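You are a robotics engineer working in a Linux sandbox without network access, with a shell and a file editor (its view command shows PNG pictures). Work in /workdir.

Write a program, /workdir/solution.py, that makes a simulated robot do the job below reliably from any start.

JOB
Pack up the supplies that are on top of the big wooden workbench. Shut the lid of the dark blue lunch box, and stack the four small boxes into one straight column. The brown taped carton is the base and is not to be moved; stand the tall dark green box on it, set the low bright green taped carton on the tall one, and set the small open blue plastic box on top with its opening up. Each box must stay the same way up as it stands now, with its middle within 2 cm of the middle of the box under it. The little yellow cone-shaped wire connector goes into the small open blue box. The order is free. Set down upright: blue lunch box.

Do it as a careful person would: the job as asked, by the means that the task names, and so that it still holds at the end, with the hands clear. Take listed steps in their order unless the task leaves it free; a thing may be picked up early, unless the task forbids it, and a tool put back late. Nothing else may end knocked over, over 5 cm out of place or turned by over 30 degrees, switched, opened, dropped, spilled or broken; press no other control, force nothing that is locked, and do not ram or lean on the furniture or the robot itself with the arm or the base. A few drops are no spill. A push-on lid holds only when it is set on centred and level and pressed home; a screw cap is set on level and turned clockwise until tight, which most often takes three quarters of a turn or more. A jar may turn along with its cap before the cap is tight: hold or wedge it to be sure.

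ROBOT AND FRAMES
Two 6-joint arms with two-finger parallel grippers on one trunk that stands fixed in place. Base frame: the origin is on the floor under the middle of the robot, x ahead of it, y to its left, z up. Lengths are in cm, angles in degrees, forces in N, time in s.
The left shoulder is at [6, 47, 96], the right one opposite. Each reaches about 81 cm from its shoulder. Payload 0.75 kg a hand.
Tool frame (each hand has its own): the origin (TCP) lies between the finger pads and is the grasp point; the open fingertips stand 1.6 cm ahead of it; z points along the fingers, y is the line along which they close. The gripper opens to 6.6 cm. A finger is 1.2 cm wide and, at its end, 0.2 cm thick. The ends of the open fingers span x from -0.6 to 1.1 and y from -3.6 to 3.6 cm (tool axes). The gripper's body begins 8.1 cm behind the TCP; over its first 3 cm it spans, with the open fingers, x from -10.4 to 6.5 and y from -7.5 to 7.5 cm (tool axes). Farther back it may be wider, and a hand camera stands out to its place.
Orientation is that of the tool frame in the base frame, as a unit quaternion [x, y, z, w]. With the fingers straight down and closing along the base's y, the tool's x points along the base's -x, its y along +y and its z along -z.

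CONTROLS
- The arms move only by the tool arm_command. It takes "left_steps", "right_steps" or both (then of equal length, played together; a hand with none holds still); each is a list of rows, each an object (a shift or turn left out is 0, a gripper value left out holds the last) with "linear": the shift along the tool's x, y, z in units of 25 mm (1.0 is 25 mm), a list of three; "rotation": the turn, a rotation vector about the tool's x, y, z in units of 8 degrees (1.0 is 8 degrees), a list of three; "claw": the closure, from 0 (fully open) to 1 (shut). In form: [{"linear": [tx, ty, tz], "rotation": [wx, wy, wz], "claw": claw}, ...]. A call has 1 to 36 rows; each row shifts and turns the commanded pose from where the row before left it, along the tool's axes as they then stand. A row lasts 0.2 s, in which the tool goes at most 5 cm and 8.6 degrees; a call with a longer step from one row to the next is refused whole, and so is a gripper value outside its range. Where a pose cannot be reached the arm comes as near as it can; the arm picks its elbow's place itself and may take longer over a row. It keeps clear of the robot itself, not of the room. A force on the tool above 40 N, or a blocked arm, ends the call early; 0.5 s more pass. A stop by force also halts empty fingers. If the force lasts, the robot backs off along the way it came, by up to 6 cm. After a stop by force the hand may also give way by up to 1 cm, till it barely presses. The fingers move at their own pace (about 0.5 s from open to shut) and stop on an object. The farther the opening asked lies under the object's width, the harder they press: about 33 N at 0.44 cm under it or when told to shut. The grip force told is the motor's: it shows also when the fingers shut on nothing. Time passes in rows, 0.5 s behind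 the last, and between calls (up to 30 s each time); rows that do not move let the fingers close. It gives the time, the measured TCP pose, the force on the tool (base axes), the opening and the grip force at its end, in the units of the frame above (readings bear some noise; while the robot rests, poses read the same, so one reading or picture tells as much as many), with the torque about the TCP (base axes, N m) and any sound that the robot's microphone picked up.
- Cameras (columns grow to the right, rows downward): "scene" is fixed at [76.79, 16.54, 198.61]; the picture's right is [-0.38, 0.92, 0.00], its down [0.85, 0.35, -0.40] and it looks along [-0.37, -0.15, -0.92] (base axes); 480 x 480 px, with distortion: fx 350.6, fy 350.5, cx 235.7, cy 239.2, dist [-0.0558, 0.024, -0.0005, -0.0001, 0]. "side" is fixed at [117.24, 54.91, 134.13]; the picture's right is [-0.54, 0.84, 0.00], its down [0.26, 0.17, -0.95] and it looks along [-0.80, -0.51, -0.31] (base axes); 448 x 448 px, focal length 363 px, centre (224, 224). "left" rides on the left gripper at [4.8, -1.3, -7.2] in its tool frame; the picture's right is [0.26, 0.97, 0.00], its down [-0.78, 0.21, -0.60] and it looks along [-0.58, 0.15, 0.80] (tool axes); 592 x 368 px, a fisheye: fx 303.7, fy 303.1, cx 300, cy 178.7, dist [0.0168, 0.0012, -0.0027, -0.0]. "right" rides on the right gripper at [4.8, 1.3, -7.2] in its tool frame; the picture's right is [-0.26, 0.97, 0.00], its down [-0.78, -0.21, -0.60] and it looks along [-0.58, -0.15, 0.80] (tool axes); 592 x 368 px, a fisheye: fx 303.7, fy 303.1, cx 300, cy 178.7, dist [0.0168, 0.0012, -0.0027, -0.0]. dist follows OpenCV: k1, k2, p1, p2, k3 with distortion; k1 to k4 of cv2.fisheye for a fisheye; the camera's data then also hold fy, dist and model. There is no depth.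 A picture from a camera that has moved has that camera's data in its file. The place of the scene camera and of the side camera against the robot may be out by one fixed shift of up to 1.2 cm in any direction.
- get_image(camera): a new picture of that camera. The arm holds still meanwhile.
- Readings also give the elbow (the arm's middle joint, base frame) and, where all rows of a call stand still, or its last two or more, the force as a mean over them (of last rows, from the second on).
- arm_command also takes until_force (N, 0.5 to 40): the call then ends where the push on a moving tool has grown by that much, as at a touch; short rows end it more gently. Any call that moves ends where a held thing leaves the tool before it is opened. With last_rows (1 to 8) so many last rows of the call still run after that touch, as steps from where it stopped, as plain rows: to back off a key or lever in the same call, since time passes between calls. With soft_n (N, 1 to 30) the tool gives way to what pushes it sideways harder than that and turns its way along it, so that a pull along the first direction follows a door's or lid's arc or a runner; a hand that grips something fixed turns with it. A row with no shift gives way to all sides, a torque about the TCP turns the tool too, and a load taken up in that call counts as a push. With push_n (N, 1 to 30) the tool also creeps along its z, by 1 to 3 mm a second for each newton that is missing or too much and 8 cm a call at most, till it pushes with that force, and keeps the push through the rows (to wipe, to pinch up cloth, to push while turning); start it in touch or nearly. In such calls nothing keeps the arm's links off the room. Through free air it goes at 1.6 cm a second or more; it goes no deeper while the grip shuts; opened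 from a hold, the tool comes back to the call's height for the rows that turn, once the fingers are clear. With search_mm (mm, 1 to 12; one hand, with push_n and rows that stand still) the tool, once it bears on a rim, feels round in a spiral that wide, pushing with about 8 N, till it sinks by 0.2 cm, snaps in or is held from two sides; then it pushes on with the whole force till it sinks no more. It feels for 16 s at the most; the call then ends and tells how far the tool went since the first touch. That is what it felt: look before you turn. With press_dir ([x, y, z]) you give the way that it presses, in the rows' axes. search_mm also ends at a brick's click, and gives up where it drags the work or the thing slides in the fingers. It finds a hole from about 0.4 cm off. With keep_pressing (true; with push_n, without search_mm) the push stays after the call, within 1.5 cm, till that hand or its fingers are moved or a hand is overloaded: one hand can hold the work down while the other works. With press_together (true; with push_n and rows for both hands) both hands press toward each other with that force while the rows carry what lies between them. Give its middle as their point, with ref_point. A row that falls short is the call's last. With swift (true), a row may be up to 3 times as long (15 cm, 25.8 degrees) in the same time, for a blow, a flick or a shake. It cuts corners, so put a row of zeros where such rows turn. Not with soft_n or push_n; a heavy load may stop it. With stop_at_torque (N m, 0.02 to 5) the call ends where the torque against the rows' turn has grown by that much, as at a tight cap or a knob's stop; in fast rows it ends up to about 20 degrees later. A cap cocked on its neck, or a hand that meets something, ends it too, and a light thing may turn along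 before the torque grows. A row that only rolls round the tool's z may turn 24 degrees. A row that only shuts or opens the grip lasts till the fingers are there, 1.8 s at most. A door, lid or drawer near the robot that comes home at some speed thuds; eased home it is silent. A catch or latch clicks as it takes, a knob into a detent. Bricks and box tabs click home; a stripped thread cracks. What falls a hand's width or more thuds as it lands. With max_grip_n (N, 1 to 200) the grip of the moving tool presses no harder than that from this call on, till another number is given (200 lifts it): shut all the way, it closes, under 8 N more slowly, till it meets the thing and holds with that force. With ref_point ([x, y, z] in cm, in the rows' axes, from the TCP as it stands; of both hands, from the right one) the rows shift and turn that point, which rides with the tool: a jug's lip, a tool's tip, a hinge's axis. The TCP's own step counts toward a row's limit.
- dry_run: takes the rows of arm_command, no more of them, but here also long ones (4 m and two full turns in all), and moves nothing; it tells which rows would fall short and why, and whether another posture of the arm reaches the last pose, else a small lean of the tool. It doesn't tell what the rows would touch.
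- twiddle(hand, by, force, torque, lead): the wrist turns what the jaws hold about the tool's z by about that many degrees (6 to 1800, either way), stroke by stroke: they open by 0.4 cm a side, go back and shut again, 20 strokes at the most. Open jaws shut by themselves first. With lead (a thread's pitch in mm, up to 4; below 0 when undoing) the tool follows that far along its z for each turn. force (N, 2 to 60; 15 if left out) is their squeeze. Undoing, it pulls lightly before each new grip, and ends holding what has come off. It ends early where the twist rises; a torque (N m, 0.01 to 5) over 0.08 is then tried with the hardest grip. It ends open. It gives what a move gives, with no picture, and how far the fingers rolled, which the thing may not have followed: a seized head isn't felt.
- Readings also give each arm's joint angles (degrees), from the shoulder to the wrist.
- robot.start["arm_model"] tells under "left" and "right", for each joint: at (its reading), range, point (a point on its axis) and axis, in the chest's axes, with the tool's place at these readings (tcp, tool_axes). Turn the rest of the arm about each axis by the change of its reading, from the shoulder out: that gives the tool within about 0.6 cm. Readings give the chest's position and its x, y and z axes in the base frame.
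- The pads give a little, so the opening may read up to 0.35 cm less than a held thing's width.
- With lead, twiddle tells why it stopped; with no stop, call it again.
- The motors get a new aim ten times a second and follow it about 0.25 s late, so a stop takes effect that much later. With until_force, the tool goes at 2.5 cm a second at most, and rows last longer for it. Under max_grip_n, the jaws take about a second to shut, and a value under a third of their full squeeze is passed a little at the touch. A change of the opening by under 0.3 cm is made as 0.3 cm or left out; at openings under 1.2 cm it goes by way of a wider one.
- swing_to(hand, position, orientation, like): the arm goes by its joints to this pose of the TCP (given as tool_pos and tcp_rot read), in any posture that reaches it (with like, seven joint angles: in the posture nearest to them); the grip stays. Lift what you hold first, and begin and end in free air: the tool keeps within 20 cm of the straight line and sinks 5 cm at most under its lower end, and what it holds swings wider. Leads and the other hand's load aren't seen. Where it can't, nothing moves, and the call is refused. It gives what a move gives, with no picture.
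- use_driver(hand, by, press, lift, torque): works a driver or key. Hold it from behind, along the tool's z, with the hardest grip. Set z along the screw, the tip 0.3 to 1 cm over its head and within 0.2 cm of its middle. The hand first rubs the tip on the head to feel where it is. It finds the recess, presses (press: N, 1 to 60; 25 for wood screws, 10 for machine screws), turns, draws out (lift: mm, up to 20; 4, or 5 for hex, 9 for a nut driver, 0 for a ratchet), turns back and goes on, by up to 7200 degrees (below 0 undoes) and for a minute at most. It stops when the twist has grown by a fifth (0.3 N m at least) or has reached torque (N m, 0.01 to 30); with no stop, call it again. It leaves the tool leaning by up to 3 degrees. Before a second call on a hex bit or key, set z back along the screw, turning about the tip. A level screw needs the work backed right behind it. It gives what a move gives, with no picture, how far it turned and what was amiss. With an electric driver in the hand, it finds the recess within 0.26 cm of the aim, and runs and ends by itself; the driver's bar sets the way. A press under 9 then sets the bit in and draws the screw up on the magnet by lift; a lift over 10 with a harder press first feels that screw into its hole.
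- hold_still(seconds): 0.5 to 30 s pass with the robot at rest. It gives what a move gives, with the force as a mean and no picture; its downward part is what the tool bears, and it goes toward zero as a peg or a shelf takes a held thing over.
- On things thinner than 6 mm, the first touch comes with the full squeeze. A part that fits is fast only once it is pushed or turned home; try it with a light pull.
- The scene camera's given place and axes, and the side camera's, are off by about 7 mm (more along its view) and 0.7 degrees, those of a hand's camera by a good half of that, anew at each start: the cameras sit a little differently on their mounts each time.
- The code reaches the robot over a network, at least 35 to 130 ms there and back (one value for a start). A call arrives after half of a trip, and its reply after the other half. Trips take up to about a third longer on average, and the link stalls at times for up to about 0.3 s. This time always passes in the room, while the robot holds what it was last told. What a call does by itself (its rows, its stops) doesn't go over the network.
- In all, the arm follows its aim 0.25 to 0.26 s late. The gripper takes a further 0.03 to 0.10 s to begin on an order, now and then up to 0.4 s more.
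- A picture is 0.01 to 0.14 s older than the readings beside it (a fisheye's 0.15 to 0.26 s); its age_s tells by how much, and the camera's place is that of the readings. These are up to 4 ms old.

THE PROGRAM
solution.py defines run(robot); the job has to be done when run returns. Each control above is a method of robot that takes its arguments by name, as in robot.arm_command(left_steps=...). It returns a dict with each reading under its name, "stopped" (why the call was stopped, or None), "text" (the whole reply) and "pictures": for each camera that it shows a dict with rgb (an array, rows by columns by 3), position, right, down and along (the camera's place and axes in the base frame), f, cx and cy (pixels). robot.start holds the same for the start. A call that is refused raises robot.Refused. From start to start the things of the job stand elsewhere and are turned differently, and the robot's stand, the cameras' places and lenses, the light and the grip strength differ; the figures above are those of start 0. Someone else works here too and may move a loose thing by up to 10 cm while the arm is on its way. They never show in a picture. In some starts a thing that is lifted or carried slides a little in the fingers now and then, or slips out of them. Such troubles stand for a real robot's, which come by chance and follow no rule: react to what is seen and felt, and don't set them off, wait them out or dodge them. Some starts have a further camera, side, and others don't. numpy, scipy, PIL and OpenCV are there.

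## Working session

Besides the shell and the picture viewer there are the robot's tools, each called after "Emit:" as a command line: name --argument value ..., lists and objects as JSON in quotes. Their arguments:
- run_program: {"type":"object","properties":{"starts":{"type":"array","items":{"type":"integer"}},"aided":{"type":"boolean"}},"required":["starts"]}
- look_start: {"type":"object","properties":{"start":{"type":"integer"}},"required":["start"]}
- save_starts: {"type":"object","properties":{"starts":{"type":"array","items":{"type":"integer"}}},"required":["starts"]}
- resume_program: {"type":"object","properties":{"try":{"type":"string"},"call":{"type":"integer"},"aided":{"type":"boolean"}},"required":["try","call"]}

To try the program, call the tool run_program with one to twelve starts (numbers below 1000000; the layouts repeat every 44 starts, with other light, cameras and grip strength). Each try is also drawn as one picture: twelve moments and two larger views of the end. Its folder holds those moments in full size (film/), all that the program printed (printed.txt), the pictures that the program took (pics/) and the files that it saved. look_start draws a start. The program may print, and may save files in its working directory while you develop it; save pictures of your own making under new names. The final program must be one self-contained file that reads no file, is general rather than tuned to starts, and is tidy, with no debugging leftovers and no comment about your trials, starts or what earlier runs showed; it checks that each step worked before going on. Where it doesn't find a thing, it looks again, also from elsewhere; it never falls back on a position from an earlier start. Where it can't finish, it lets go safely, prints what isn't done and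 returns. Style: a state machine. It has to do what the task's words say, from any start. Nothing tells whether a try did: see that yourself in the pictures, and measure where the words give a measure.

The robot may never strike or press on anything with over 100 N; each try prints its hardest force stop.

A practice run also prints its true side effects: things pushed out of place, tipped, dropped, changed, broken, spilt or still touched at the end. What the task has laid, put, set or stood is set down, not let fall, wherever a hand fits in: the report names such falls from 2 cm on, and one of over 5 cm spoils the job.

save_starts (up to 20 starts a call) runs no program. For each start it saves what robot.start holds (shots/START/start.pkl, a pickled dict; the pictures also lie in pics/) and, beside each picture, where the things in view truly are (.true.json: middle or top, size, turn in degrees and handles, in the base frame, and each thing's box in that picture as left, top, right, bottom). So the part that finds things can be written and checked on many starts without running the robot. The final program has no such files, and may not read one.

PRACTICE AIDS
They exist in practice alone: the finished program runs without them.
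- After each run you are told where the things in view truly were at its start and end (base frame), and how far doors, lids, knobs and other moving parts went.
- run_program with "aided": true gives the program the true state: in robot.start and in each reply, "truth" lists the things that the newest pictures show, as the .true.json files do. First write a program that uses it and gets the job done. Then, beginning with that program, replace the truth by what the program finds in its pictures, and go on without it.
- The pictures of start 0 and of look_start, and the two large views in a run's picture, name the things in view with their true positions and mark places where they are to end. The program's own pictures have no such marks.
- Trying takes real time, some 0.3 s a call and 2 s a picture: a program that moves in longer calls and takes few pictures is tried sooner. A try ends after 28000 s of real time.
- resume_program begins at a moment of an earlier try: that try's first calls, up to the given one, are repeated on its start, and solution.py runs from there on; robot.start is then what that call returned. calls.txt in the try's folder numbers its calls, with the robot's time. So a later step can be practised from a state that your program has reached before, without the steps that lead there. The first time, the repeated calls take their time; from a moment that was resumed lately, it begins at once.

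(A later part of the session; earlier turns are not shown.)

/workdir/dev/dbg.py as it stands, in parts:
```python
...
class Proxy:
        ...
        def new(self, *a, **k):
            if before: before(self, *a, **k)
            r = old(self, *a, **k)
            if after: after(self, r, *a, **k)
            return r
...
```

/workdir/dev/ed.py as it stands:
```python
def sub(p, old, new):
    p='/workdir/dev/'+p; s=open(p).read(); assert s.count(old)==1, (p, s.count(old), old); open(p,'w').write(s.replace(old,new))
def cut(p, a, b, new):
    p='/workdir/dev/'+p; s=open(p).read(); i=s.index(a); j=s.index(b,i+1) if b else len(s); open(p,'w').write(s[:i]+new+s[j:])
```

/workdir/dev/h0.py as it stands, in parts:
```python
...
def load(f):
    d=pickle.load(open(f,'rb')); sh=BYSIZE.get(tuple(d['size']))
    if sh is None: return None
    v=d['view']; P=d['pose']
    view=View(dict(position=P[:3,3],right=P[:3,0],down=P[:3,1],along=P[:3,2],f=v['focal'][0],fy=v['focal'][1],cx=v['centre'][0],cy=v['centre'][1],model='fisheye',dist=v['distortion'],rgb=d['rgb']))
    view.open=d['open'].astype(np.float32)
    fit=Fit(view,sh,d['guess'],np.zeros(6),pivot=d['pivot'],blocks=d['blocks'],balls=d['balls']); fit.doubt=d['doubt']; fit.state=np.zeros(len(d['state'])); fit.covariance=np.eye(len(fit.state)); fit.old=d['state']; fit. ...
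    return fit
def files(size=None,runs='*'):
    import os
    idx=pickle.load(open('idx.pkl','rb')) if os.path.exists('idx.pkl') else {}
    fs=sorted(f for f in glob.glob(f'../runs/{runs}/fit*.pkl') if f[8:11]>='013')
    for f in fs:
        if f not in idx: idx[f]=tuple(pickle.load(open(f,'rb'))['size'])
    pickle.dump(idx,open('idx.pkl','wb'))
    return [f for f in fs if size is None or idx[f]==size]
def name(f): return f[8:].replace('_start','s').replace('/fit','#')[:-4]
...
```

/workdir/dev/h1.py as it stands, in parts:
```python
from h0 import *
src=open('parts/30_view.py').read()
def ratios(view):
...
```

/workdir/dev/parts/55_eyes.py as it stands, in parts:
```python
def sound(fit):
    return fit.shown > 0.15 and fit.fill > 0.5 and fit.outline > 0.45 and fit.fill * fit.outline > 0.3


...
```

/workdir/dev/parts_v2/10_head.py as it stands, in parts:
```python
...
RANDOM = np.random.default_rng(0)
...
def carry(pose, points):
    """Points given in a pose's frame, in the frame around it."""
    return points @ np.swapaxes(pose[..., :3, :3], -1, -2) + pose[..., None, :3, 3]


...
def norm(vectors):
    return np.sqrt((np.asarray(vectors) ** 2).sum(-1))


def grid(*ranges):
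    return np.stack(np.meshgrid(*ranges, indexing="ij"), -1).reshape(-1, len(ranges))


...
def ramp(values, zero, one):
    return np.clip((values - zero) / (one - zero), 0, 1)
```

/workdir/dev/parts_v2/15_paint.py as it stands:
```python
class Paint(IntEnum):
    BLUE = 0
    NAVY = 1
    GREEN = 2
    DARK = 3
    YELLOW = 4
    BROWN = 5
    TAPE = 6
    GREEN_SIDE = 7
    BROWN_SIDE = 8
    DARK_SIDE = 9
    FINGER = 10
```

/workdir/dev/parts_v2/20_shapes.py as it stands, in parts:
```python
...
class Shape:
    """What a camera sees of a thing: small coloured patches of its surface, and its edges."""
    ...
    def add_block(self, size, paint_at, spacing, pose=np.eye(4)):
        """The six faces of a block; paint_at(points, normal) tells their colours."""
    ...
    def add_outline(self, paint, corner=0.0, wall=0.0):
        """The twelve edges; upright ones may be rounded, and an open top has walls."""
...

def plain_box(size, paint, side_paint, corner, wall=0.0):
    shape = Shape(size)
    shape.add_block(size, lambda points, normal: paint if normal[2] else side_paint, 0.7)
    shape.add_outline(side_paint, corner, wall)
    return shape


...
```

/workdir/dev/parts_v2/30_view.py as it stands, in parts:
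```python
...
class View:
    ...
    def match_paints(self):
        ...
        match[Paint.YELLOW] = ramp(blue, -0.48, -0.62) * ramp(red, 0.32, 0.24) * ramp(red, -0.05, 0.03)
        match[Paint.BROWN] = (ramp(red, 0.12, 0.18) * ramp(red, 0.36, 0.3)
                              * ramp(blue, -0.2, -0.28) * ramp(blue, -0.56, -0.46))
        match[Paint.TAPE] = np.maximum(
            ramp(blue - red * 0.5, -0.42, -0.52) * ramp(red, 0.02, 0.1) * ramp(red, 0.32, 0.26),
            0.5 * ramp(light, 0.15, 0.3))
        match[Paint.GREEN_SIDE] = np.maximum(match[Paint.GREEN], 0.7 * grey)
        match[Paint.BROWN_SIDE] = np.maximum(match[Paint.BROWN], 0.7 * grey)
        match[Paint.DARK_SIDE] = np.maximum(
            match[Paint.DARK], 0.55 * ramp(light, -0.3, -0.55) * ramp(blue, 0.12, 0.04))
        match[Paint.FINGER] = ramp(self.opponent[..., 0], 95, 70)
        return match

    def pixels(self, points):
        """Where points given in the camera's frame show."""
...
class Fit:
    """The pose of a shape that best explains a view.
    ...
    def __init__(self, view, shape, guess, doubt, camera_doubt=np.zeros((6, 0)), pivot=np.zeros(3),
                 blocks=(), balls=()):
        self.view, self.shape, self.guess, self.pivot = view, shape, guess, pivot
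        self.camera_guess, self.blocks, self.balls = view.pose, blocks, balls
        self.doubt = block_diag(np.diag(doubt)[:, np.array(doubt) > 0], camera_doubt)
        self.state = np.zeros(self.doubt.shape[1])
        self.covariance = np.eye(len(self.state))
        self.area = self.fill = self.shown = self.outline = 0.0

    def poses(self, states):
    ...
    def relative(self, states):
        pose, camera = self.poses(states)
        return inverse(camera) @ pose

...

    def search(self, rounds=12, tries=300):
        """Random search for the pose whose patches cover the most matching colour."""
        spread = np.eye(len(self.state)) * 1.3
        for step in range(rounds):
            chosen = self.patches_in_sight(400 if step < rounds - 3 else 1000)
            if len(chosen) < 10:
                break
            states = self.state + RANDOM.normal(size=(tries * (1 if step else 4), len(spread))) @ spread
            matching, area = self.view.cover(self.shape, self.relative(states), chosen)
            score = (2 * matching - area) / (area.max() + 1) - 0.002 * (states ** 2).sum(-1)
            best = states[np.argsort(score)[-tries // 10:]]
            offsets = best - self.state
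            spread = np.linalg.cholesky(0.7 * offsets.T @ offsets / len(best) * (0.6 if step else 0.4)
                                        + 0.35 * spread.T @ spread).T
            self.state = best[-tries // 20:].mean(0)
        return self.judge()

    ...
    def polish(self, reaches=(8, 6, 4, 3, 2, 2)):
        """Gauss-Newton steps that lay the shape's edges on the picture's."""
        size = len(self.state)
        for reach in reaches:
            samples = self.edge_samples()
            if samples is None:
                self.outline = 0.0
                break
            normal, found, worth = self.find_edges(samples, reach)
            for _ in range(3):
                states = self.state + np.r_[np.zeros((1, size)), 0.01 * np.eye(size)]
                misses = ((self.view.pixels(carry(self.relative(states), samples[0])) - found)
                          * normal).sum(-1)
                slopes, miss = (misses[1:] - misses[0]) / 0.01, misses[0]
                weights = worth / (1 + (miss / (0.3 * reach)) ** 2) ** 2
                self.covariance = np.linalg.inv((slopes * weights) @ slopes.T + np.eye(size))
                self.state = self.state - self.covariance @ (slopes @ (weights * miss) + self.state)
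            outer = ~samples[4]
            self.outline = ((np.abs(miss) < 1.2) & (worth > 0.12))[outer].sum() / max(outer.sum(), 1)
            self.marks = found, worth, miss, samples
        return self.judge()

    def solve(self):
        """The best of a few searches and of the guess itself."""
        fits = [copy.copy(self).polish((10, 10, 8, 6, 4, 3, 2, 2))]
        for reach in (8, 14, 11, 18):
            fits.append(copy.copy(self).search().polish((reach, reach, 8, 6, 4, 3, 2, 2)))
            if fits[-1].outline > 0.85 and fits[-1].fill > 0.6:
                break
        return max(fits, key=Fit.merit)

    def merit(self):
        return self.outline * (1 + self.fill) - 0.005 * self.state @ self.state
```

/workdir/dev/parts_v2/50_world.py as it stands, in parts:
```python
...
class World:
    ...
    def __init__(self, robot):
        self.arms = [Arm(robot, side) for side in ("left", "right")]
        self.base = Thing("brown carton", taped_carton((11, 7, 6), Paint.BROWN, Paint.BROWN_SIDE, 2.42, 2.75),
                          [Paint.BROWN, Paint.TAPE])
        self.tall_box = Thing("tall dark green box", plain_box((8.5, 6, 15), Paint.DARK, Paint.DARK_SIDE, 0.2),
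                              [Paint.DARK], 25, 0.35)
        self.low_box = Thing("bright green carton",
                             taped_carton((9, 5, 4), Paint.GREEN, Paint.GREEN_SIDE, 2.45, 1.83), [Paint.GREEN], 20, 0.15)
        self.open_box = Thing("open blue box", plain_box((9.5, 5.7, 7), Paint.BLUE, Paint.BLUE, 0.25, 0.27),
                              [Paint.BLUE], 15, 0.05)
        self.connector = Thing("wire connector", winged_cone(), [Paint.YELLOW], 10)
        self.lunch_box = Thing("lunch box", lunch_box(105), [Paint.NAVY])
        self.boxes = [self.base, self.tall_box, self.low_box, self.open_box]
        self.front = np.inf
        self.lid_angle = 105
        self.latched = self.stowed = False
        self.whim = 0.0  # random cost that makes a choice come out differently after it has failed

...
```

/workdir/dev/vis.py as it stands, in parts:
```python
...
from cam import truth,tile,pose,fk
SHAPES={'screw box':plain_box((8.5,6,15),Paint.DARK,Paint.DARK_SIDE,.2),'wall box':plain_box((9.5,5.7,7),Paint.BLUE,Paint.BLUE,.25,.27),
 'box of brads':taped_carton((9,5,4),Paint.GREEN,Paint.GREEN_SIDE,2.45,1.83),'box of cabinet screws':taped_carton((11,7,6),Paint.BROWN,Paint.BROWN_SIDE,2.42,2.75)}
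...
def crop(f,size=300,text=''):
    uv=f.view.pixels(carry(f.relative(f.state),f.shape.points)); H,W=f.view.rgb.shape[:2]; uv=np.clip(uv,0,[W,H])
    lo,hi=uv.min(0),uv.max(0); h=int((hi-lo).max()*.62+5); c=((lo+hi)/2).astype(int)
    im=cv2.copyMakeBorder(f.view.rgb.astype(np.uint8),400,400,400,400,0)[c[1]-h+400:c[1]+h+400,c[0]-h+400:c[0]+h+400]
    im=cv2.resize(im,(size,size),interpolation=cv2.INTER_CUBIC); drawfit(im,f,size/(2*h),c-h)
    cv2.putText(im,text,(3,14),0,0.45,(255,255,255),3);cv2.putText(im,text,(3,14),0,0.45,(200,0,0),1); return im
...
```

View /workdir/dev/a.png

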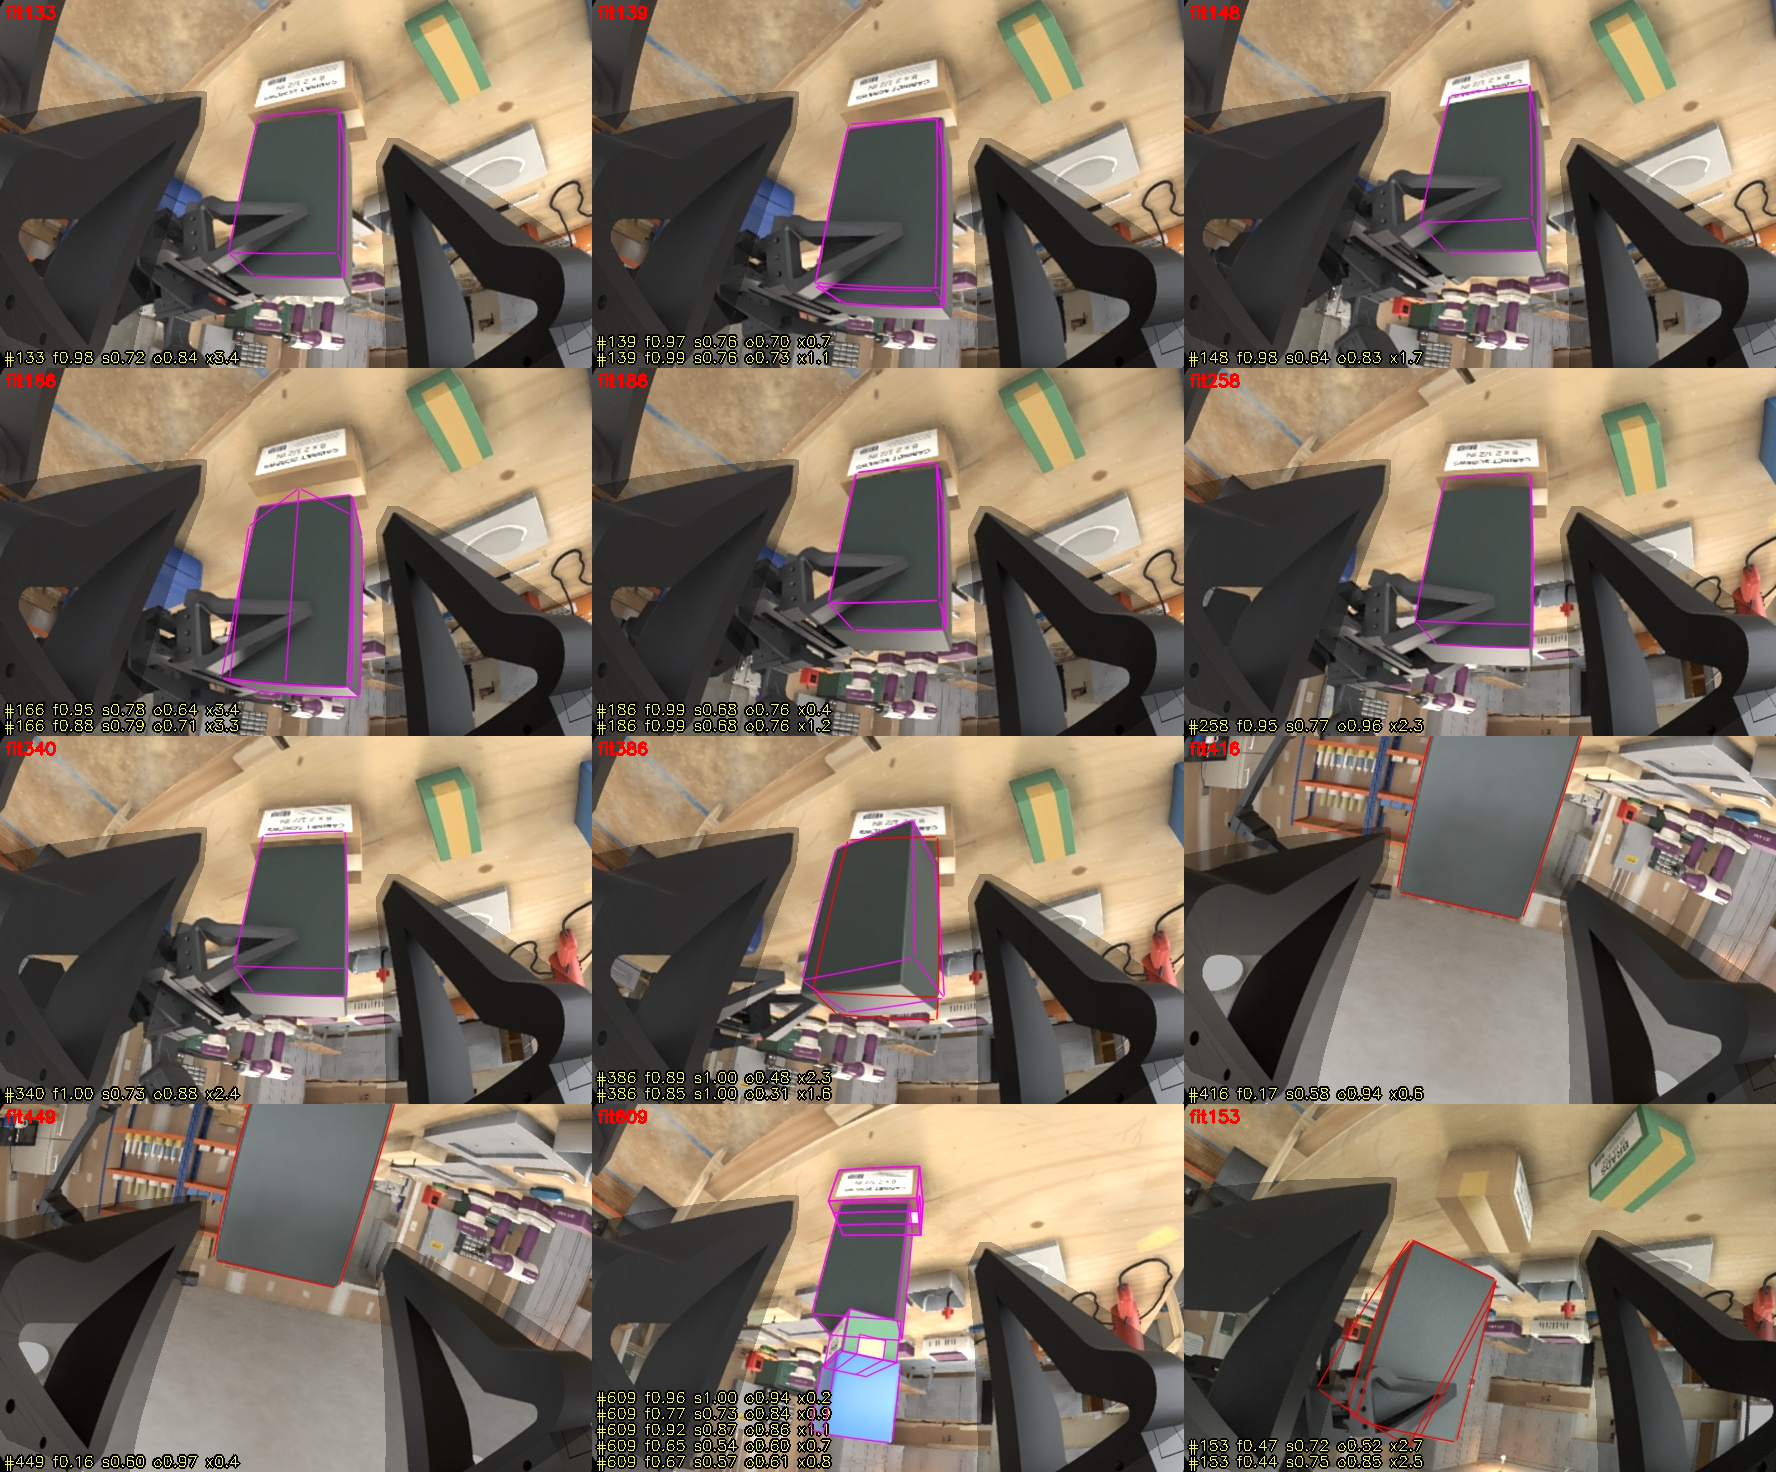

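```bash
cd /workdir/dev; cp -r parts parts_v3; cat ed.py; python3 - <<'E'
from ed import *
p='parts/30_view.py'
sub(p,'''        match[Paint.DARK_SIDE] = np.maximum(
            match[Paint.DARK], 0.55 * ramp(light, -0.3, -0.55) * ramp(blue, 0.12, 0.04))
''','''        cool = ramp(red, 0.02, -0.03) * ramp(red, -0.22, -0.15) * ramp(np.abs(blue + 0.04), 0.14, 0.08)
        match[Paint.GLOSSY_DARK] = np.max([match[Paint.DARK], 0.8 * cool * ramp(light, 0.6, -0.1), 0.55 * grey,
                                           0.55 * ramp(light, -0.3, -0.55) * ramp(blue, 0.12, 0.04)], axis=0)
''')
sub(p,'''        self.area = self.fill = self.shown = self.outline = 0.0
''','''        self.area = self.fill = self.shown = self.outline = self.edges = 0.0
''')
sub(p,'''                self.outline = 0.0
''','''                self.outline = self.edges = 0.0
''')
sub(p,'''            outer = ~samples[4]
            self.outline = ((np.abs(miss) < 1.2) & (worth > 0.12))[outer].sum() / max(outer.sum(), 1)
''','''            met, outer = (np.abs(miss) < 1.2) & (worth > 0.12), ~samples[4]
            self.outline, self.edges = met[outer].sum() / max(outer.sum(), 1), met.mean()
''')
sub(p,'''            if fits[-1].outline > 0.85 and fits[-1].fill > 0.6:''','''            if fits[-1].edges > 0.8 and fits[-1].fill > 0.6:''')
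sub(p,'''        return self.outline * (1 + self.fill) - 0.005''','''        return self.edges * (1 + self.fill) - 0.005''')
sub('parts/15_paint.py','DARK_SIDE','GLOSSY_DARK')
sub('parts/20_shapes.py','''def plain_box(size, paint, side_paint, corner, wall=0.0):
    shape = Shape(size)
    shape.add_block(size, lambda points, normal: paint if normal[2] else side_paint, 0.7)
    shape.add_outline(side_paint, corner, wall)''','''def plain_box(size, paint, corner, wall=0.0):
    shape = Shape(size)
    shape.add_block(size, lambda points, normal: paint, 0.7)
    shape.add_outline(paint, corner, wall)''')
sub('parts/50_world.py','Paint.DARK, Paint.DARK_SIDE, 0.2','Paint.GLOSSY_DARK, 0.2')
sub('parts/50_world.py','Paint.BLUE, Paint.BLUE, 0.25','Paint.BLUE, 0.25')
sub('vis.py','Paint.DARK,Paint.DARK_SIDE,.2','Paint.GLOSSY_DARK,.2'); sub('vis.py','Paint.BLUE,Paint.BLUE,.25','Paint.BLUE,.25')
E
cat > h2.py <<'E'
from h0 import *
size={'t':(8.5,6,15),'o':(9.5,5.7,7),'g':(9,5,4),'b':(11,7,6),'c':(2.4,1.5,2.4)}[sys.argv[1]]
ims=[];n=0;t0=time.time();uns=0
for f in files(size,sys.argv[2] if len(sys.argv)>2 else '*'):
    ft=load(f); new=ft.solve(); old=copy.copy(ft); old.state=ft.old; old.polish((2,)); n+=1
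    pts=grid(*np.outer(ft.shape.size,[-.5,.5])); d=norm(ft.view.pixels(carry(new.relative(new.state),pts))-ft.view.pixels(carry(old.relative(old.state),pts))).max()
    uns+=not sound(new)
    if d>5 or not sound(new):
        print(name(f),'d%.0f'%d,'old f%.2f o%.2f e%.2f'%(old.fill,old.outline,old.edges),'new f%.2f o%.2f e%.2f x%.1f'%(new.fill,new.outline,new.edges,norm(new.state)),'' if sound(new) else 'UNSOUND')
        ims.append(crop(new,220,name(f)+('' if sound(new) else ' X')))
print(n,len(ims),'unsound',uns,'%.2fs each'%((time.time()-t0)/n))
while len(ims)%8: ims.append(ims[0]*0)
cv2.imwrite('a.png',np.vstack([np.hstack(ims[i:i+8]) for i in range(0,len(ims),8)])[...,::-1])
E
python3 h2.py t
```

```text
def sub(p, old, new):
    p='/workdir/dev/'+p; s=open(p).read(); assert s.count(old)==1, (p, s.count(old), old); open(p,'w').write(s.replace(old,new))
def cut(p, a, b, new):
    p='/workdir/dev/'+p; s=open(p).read(); i=s.index(a); j=s.index(b,i+1) if b else len(s); open(p,'w').write(s[:i]+new+s[j:])
015s0#082_1 d14 old f0.98 o0.50 e0.50 new f0.90 o0.56 e0.56 x3.0 
017s0#141_1 d9 old f0.81 o0.53 e0.52 new f0.78 o0.60 e0.58 x2.4 
017s0#192_1 d6 old f0.96 o0.58 e0.49 new f0.98 o0.97 e0.97 x1.6 
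017s26#078_1 d10 old f0.97 o0.82 e0.83 new f0.95 o0.81 e0.83 x3.5 
017s26#090_1 d7 old f0.99 o0.44 e0.37 new f0.97 o0.51 e0.43 x1.7 
017s26#146_1 d24 old f0.76 o0.48 e0.48 new f0.73 o0.98 e0.98 x1.3 
017s28#159_1 d35 old f0.93 o0.63 e0.46 new f0.92 o0.95 e0.97 x0.6 
023s20#133_1 d25 old f0.99 o0.84 e0.71 new f0.91 o0.94 e0.96 x0.4 
023s20#139_1 d8 old f0.99 o0.72 e0.61 new f0.98 o0.70 e0.61 x1.8 
023s20#148_1 d33 old f0.98 o0.82 e0.65 new f0.90 o0.94 e0.95 x2.6 
023s20#154_1 d13 old f0.99 o0.72 e0.61 new f0.94 o0.92 e0.94 x3.6 
023s20#154_2 d5 old f0.96 o0.64 e0.64 new f0.96 o0.62 e0.62 x3.2 
023s20#159_1 d31 old f0.99 o0.75 e0.62 new f0.89 o0.90 e0.93 x2.2 
023s20#159_2 d31 old f0.99 o0.75 e0.56 new f0.89 o0.89 e0.92 x1.0 
023s20#172_1 d24 old f0.99 o0.83 e0.64 new f0.91 o0.97 e0.98 x0.3 
023s20#227_1 d26 old f0.96 o0.70 e0.59 new f0.96 o0.98 e0.98 x0.5 
023s20#258_1 d23 old f0.95 o0.97 e0.89 new f0.93 o0.97 e0.98 x0.5 
023s20#333_1 d16 old f0.96 o0.80 e0.55 new f0.94 o1.00 e1.00 x0.9 
023s20#337_2 d52 old f0.94 o0.62 e0.62 new f0.95 o0.85 e0.88 x0.4 
023s20#340_1 d28 old f1.00 o0.86 e0.73 new f0.92 o1.00 e1.00 x0.8 
023s20#351_1 d23 old f0.98 o0.71 e0.61 new f0.95 o0.92 e0.94 x2.8 
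023s20#351_2 d51 old f0.96 o0.57 e0.57 new f0.95 o0.93 e0.95 x1.0 
023s20#356_1 d22 old f0.99 o0.70 e0.61 new f0.95 o0.93 e0.95 x2.2 
023s20#361_1 d25 old f0.95 o0.61 e0.52 new f0.93 o0.93 e0.94 x2.3 
023s20#361_2 d14 old f0.99 o0.77 e0.50 new f0.93 o0.76 e0.65 x0.7 
023s20#369_1 d23 old f0.93 o0.66 e0.57 new f0.95 o0.97 e0.97 x3.8 
023s20#383_1 d19 old f0.99 o0.68 e0.56 new f0.94 o0.91 e0.90 x2.7 
023s20#386_1 d36 old f0.91 o0.37 e0.34 new f0.92 o0.94 e0.94 x7.2 
023s20#386_2 d30 old f0.93 o0.50 e0.37 new f0.92 o0.97 e0.98 x2.4 
023s20#462_1 d12 old f0.99 o0.63 e0.51 new f0.94 o0.99 e0.89 x0.5 
023s20#463_4 d13 old f0.99 o0.79 e0.59 new f0.94 o0.97 e0.88 x4.6 
023s20#614_4 d33 old f0.73 o0.87 e0.89 new f0.68 o1.00 e0.88 x0.6 
023s20#665_4 d11 old f0.71 o0.39 e0.41 new f0.71 o0.99 e0.81 x1.5 
023s36#153_2 d49 old f0.75 o0.53 e0.53 new f0.79 o0.89 e0.89 x0.9 
023s36#183_1 d20 old f0.95 o0.74 e0.62 new f0.95 o0.94 e0.95 x2.6 
023s41#121_1 d51 old f1.00 o1.00 e1.00 new f0.90 o0.64 e0.64 x1.7 
023s41#165_1 d31 old f1.00 o1.00 e1.00 new f0.94 o0.63 e0.63 x2.0 
023s41#223_1 d44 old f1.00 o0.98 e0.98 new f0.90 o0.60 e0.60 x1.9 
023s5#173_2 d68 old f0.95 o0.74 e0.65 new f0.97 o0.95 e0.96 x0.3 
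023s5#295_1 d5 old f0.95 o0.80 e0.83 new f0.97 o0.97 e0.97 x1.7 
023s5#295_2 d5 old f0.95 o0.82 e0.85 new f0.97 o0.97 e0.97 x0.8 
023s5#392_1 d42 old f0.74 o0.38 e0.38 new f0.82 o0.90 e0.90 x1.2 
278 42 unsound 0 0.49s each
```

View /workdir/dev/a.png

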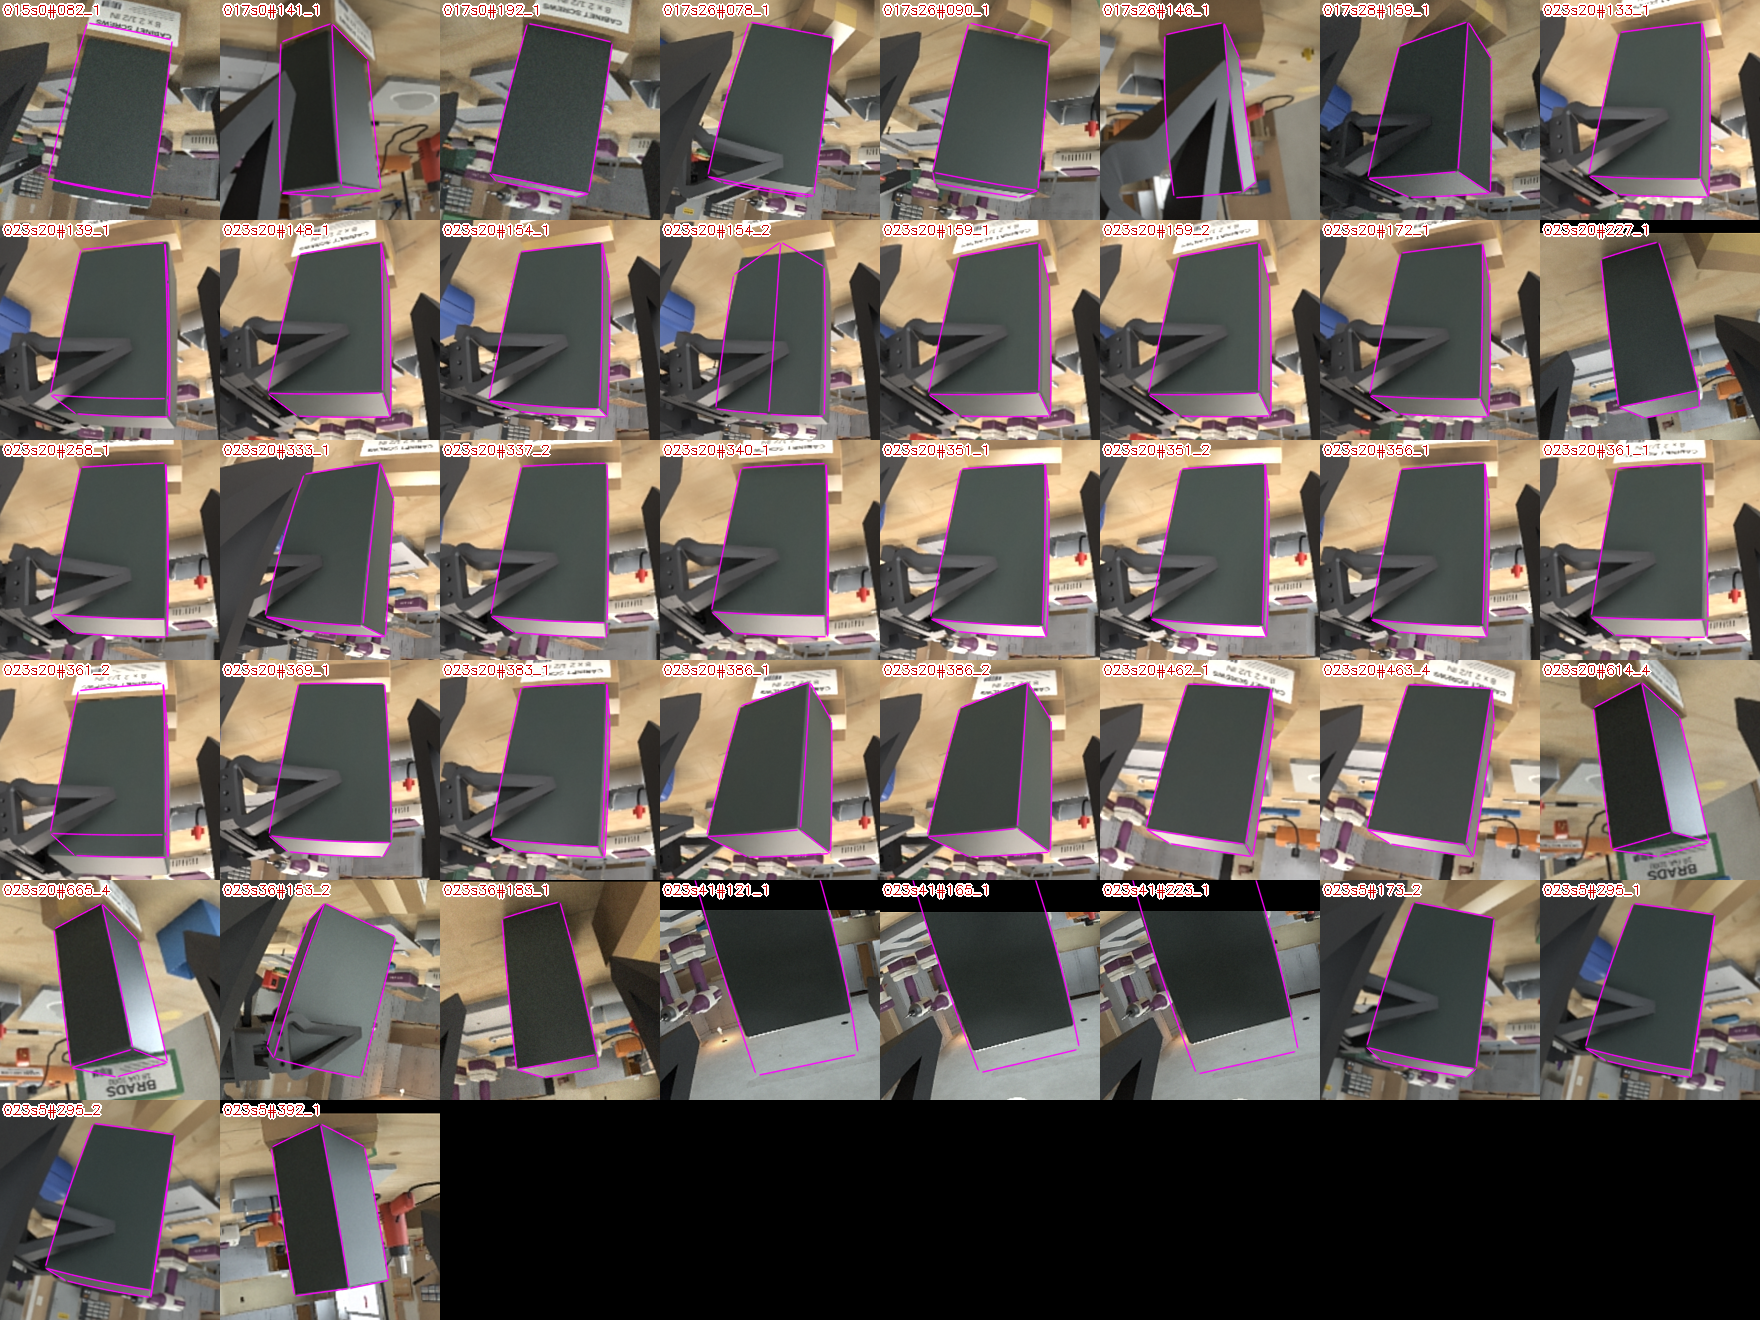

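```bash
cd /workdir/dev; python3 - <<'E'
from ed import *
p='parts/30_view.py'
sub(p,'''    def search(self, rounds=12, tries=300):
        """Random search for the pose whose patches cover the most matching colour."""''','''    def search(self, rounds=12, tries=300, bar=0.5):
        """Random search for the pose whose patches cover the most colour that matches above a bar."""''')
sub(p,'''            score = (2 * matching - area) / (area.max() + 1) - 0.002 * (states ** 2).sum(-1)''','''            score = (matching - bar * area) / (area.max() + 1) - 0.001 * (states ** 2).sum(-1)''')
cut(p,'    def solve(self):','    def merit','''    def solve(self):
        """The best fit from the guess, from searches, and from random steps off the best so far."""
        best = copy.copy(self).polish((10, 10, 8, 6, 4, 3, 2, 2))
        for attempt in range(24):
            fit, reach = copy.copy(self), (8, 14, 18)[attempt % 3]
            if attempt < 6:
                fit.search(bar=(0.5, 0.85)[attempt % 2])
            else:
                fit.state = best.state * RANDOM.uniform(0.5, 1) + RANDOM.normal(size=len(fit.state)) * 0.7
            best = max(best, fit.polish((reach, reach, 8, 6, 4, 3, 2, 2)), key=Fit.merit)
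            if best.edges > 0.9 - 0.01 * attempt and best.fill > 0.6:
                break
        return best

''')
E
python3 h2.py t | tail -60
```

```text
015s0#082_1 d14 old f0.98 o0.50 e0.50 new f0.90 o0.56 e0.56 x3.0 
017s0#192_1 d6 old f0.96 o0.58 e0.49 new f0.98 o0.97 e0.97 x1.6 
017s26#085_1 d7 old f0.97 o0.48 e0.41 new f0.97 o0.49 e0.51 x2.6 
017s26#090_1 d6 old f0.99 o0.44 e0.37 new f0.97 o0.50 e0.42 x1.7 
017s26#146_1 d24 old f0.76 o0.48 e0.48 new f0.73 o0.98 e0.98 x1.3 
017s28#159_1 d35 old f0.93 o0.63 e0.46 new f0.92 o0.95 e0.97 x0.6 
023s20#133_1 d25 old f0.99 o0.84 e0.71 new f0.91 o0.94 e0.96 x0.4 
023s20#139_1 d18 old f0.99 o0.72 e0.61 new f0.93 o0.97 e0.98 x3.2 
023s20#139_2 d20 old f0.98 o0.71 e0.62 new f0.93 o0.97 e0.98 x1.4 
023s20#148_1 d33 old f0.98 o0.82 e0.65 new f0.90 o0.94 e0.95 x2.6 
023s20#154_1 d13 old f0.99 o0.72 e0.61 new f0.94 o0.91 e0.93 x3.6 
023s20#154_2 d55 old f0.96 o0.64 e0.64 new f0.94 o0.93 e0.95 x1.5 
023s20#159_1 d31 old f0.99 o0.75 e0.62 new f0.89 o0.90 e0.93 x2.2 
023s20#159_2 d31 old f0.99 o0.75 e0.56 new f0.89 o0.89 e0.92 x1.0 
023s20#166_2 d61 old f0.96 o0.64 e0.64 new f0.93 o0.97 e0.98 x1.3 
023s20#172_1 d24 old f0.99 o0.83 e0.64 new f0.91 o0.97 e0.98 x0.3 
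023s20#177_2 d23 old f0.98 o0.63 e0.55 new f0.92 o0.97 e0.89 x0.7 
023s20#181_1 d28 old f0.99 o0.75 e0.63 new f0.92 o0.95 e0.97 x1.8 
023s20#181_2 d31 old f0.99 o0.70 e0.62 new f0.92 o0.95 e0.97 x0.9 
023s20#186_1 d30 old f0.99 o0.76 e0.66 new f0.90 o0.90 e0.93 x2.3 
023s20#186_2 d30 old f0.99 o0.76 e0.66 new f0.90 o0.91 e0.94 x1.0 
023s20#227_1 d26 old f0.96 o0.70 e0.59 new f0.96 o0.98 e0.98 x0.5 
023s20#258_1 d23 old f0.95 o0.97 e0.89 new f0.93 o0.97 e0.97 x0.5 
023s20#333_1 d16 old f0.96 o0.80 e0.55 new f0.94 o1.00 e1.00 x0.9 
023s20#337_2 d52 old f0.94 o0.62 e0.62 new f0.95 o0.85 e0.88 x0.4 
023s20#340_1 d29 old f1.00 o0.86 e0.73 new f0.93 o0.98 e0.98 x0.7 
023s20#351_1 d23 old f0.98 o0.71 e0.61 new f0.95 o0.89 e0.92 x2.8 
023s20#351_2 d51 old f0.96 o0.57 e0.57 new f0.95 o0.93 e0.95 x1.0 
023s20#356_1 d22 old f0.99 o0.70 e0.61 new f0.95 o0.93 e0.95 x2.2 
023s20#356_2 d22 old f0.99 o0.73 e0.64 new f0.95 o0.94 e0.96 x0.9 
023s20#361_1 d25 old f0.95 o0.61 e0.52 new f0.93 o0.93 e0.94 x2.4 
023s20#361_2 d22 old f0.99 o0.77 e0.50 new f0.93 o0.85 e0.89 x0.9 
023s20#369_1 d23 old f0.93 o0.66 e0.57 new f0.95 o0.97 e0.97 x3.8 
023s20#369_2 d38 old f0.99 o0.62 e0.55 new f0.95 o0.93 e0.94 x1.6 
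023s20#383_1 d19 old f0.99 o0.68 e0.56 new f0.94 o0.92 e0.90 x2.7 
023s20#386_1 d36 old f0.91 o0.37 e0.34 new f0.92 o0.94 e0.94 x7.2 
023s20#386_2 d30 old f0.93 o0.50 e0.37 new f0.92 o0.97 e0.98 x2.4 
023s20#462_1 d12 old f0.99 o0.63 e0.51 new f0.94 o0.99 e0.89 x0.5 
023s20#463_3 d5 old f0.99 o0.80 e0.60 new f0.98 o0.74 e0.62 x2.1 
023s20#463_4 d13 old f0.99 o0.79 e0.59 new f0.94 o0.97 e0.88 x4.6 
023s20#614_4 d33 old f0.73 o0.87 e0.89 new f0.68 o1.00 e0.88 x0.6 
023s20#665_4 d12 old f0.71 o0.39 e0.41 new f0.70 o0.99 e0.89 x1.2 
023s36#153_2 d48 old f0.75 o0.53 e0.53 new f0.79 o0.90 e0.90 x0.9 
023s36#183_1 d20 old f0.95 o0.74 e0.62 new f0.95 o0.95 e0.95 x2.6 
023s5#173_2 d68 old f0.95 o0.74 e0.65 new f0.97 o0.95 e0.96 x0.3 
023s5#295_1 d5 old f0.95 o0.80 e0.83 new f0.97 o0.97 e0.97 x1.7 
023s5#295_2 d5 old f0.95 o0.82 e0.85 new f0.97 o0.97 e0.97 x0.8 
023s5#392_1 d42 old f0.74 o0.38 e0.38 new f0.82 o0.91 e0.91 x1.2 
278 48 unsound 0 0.68s each
```

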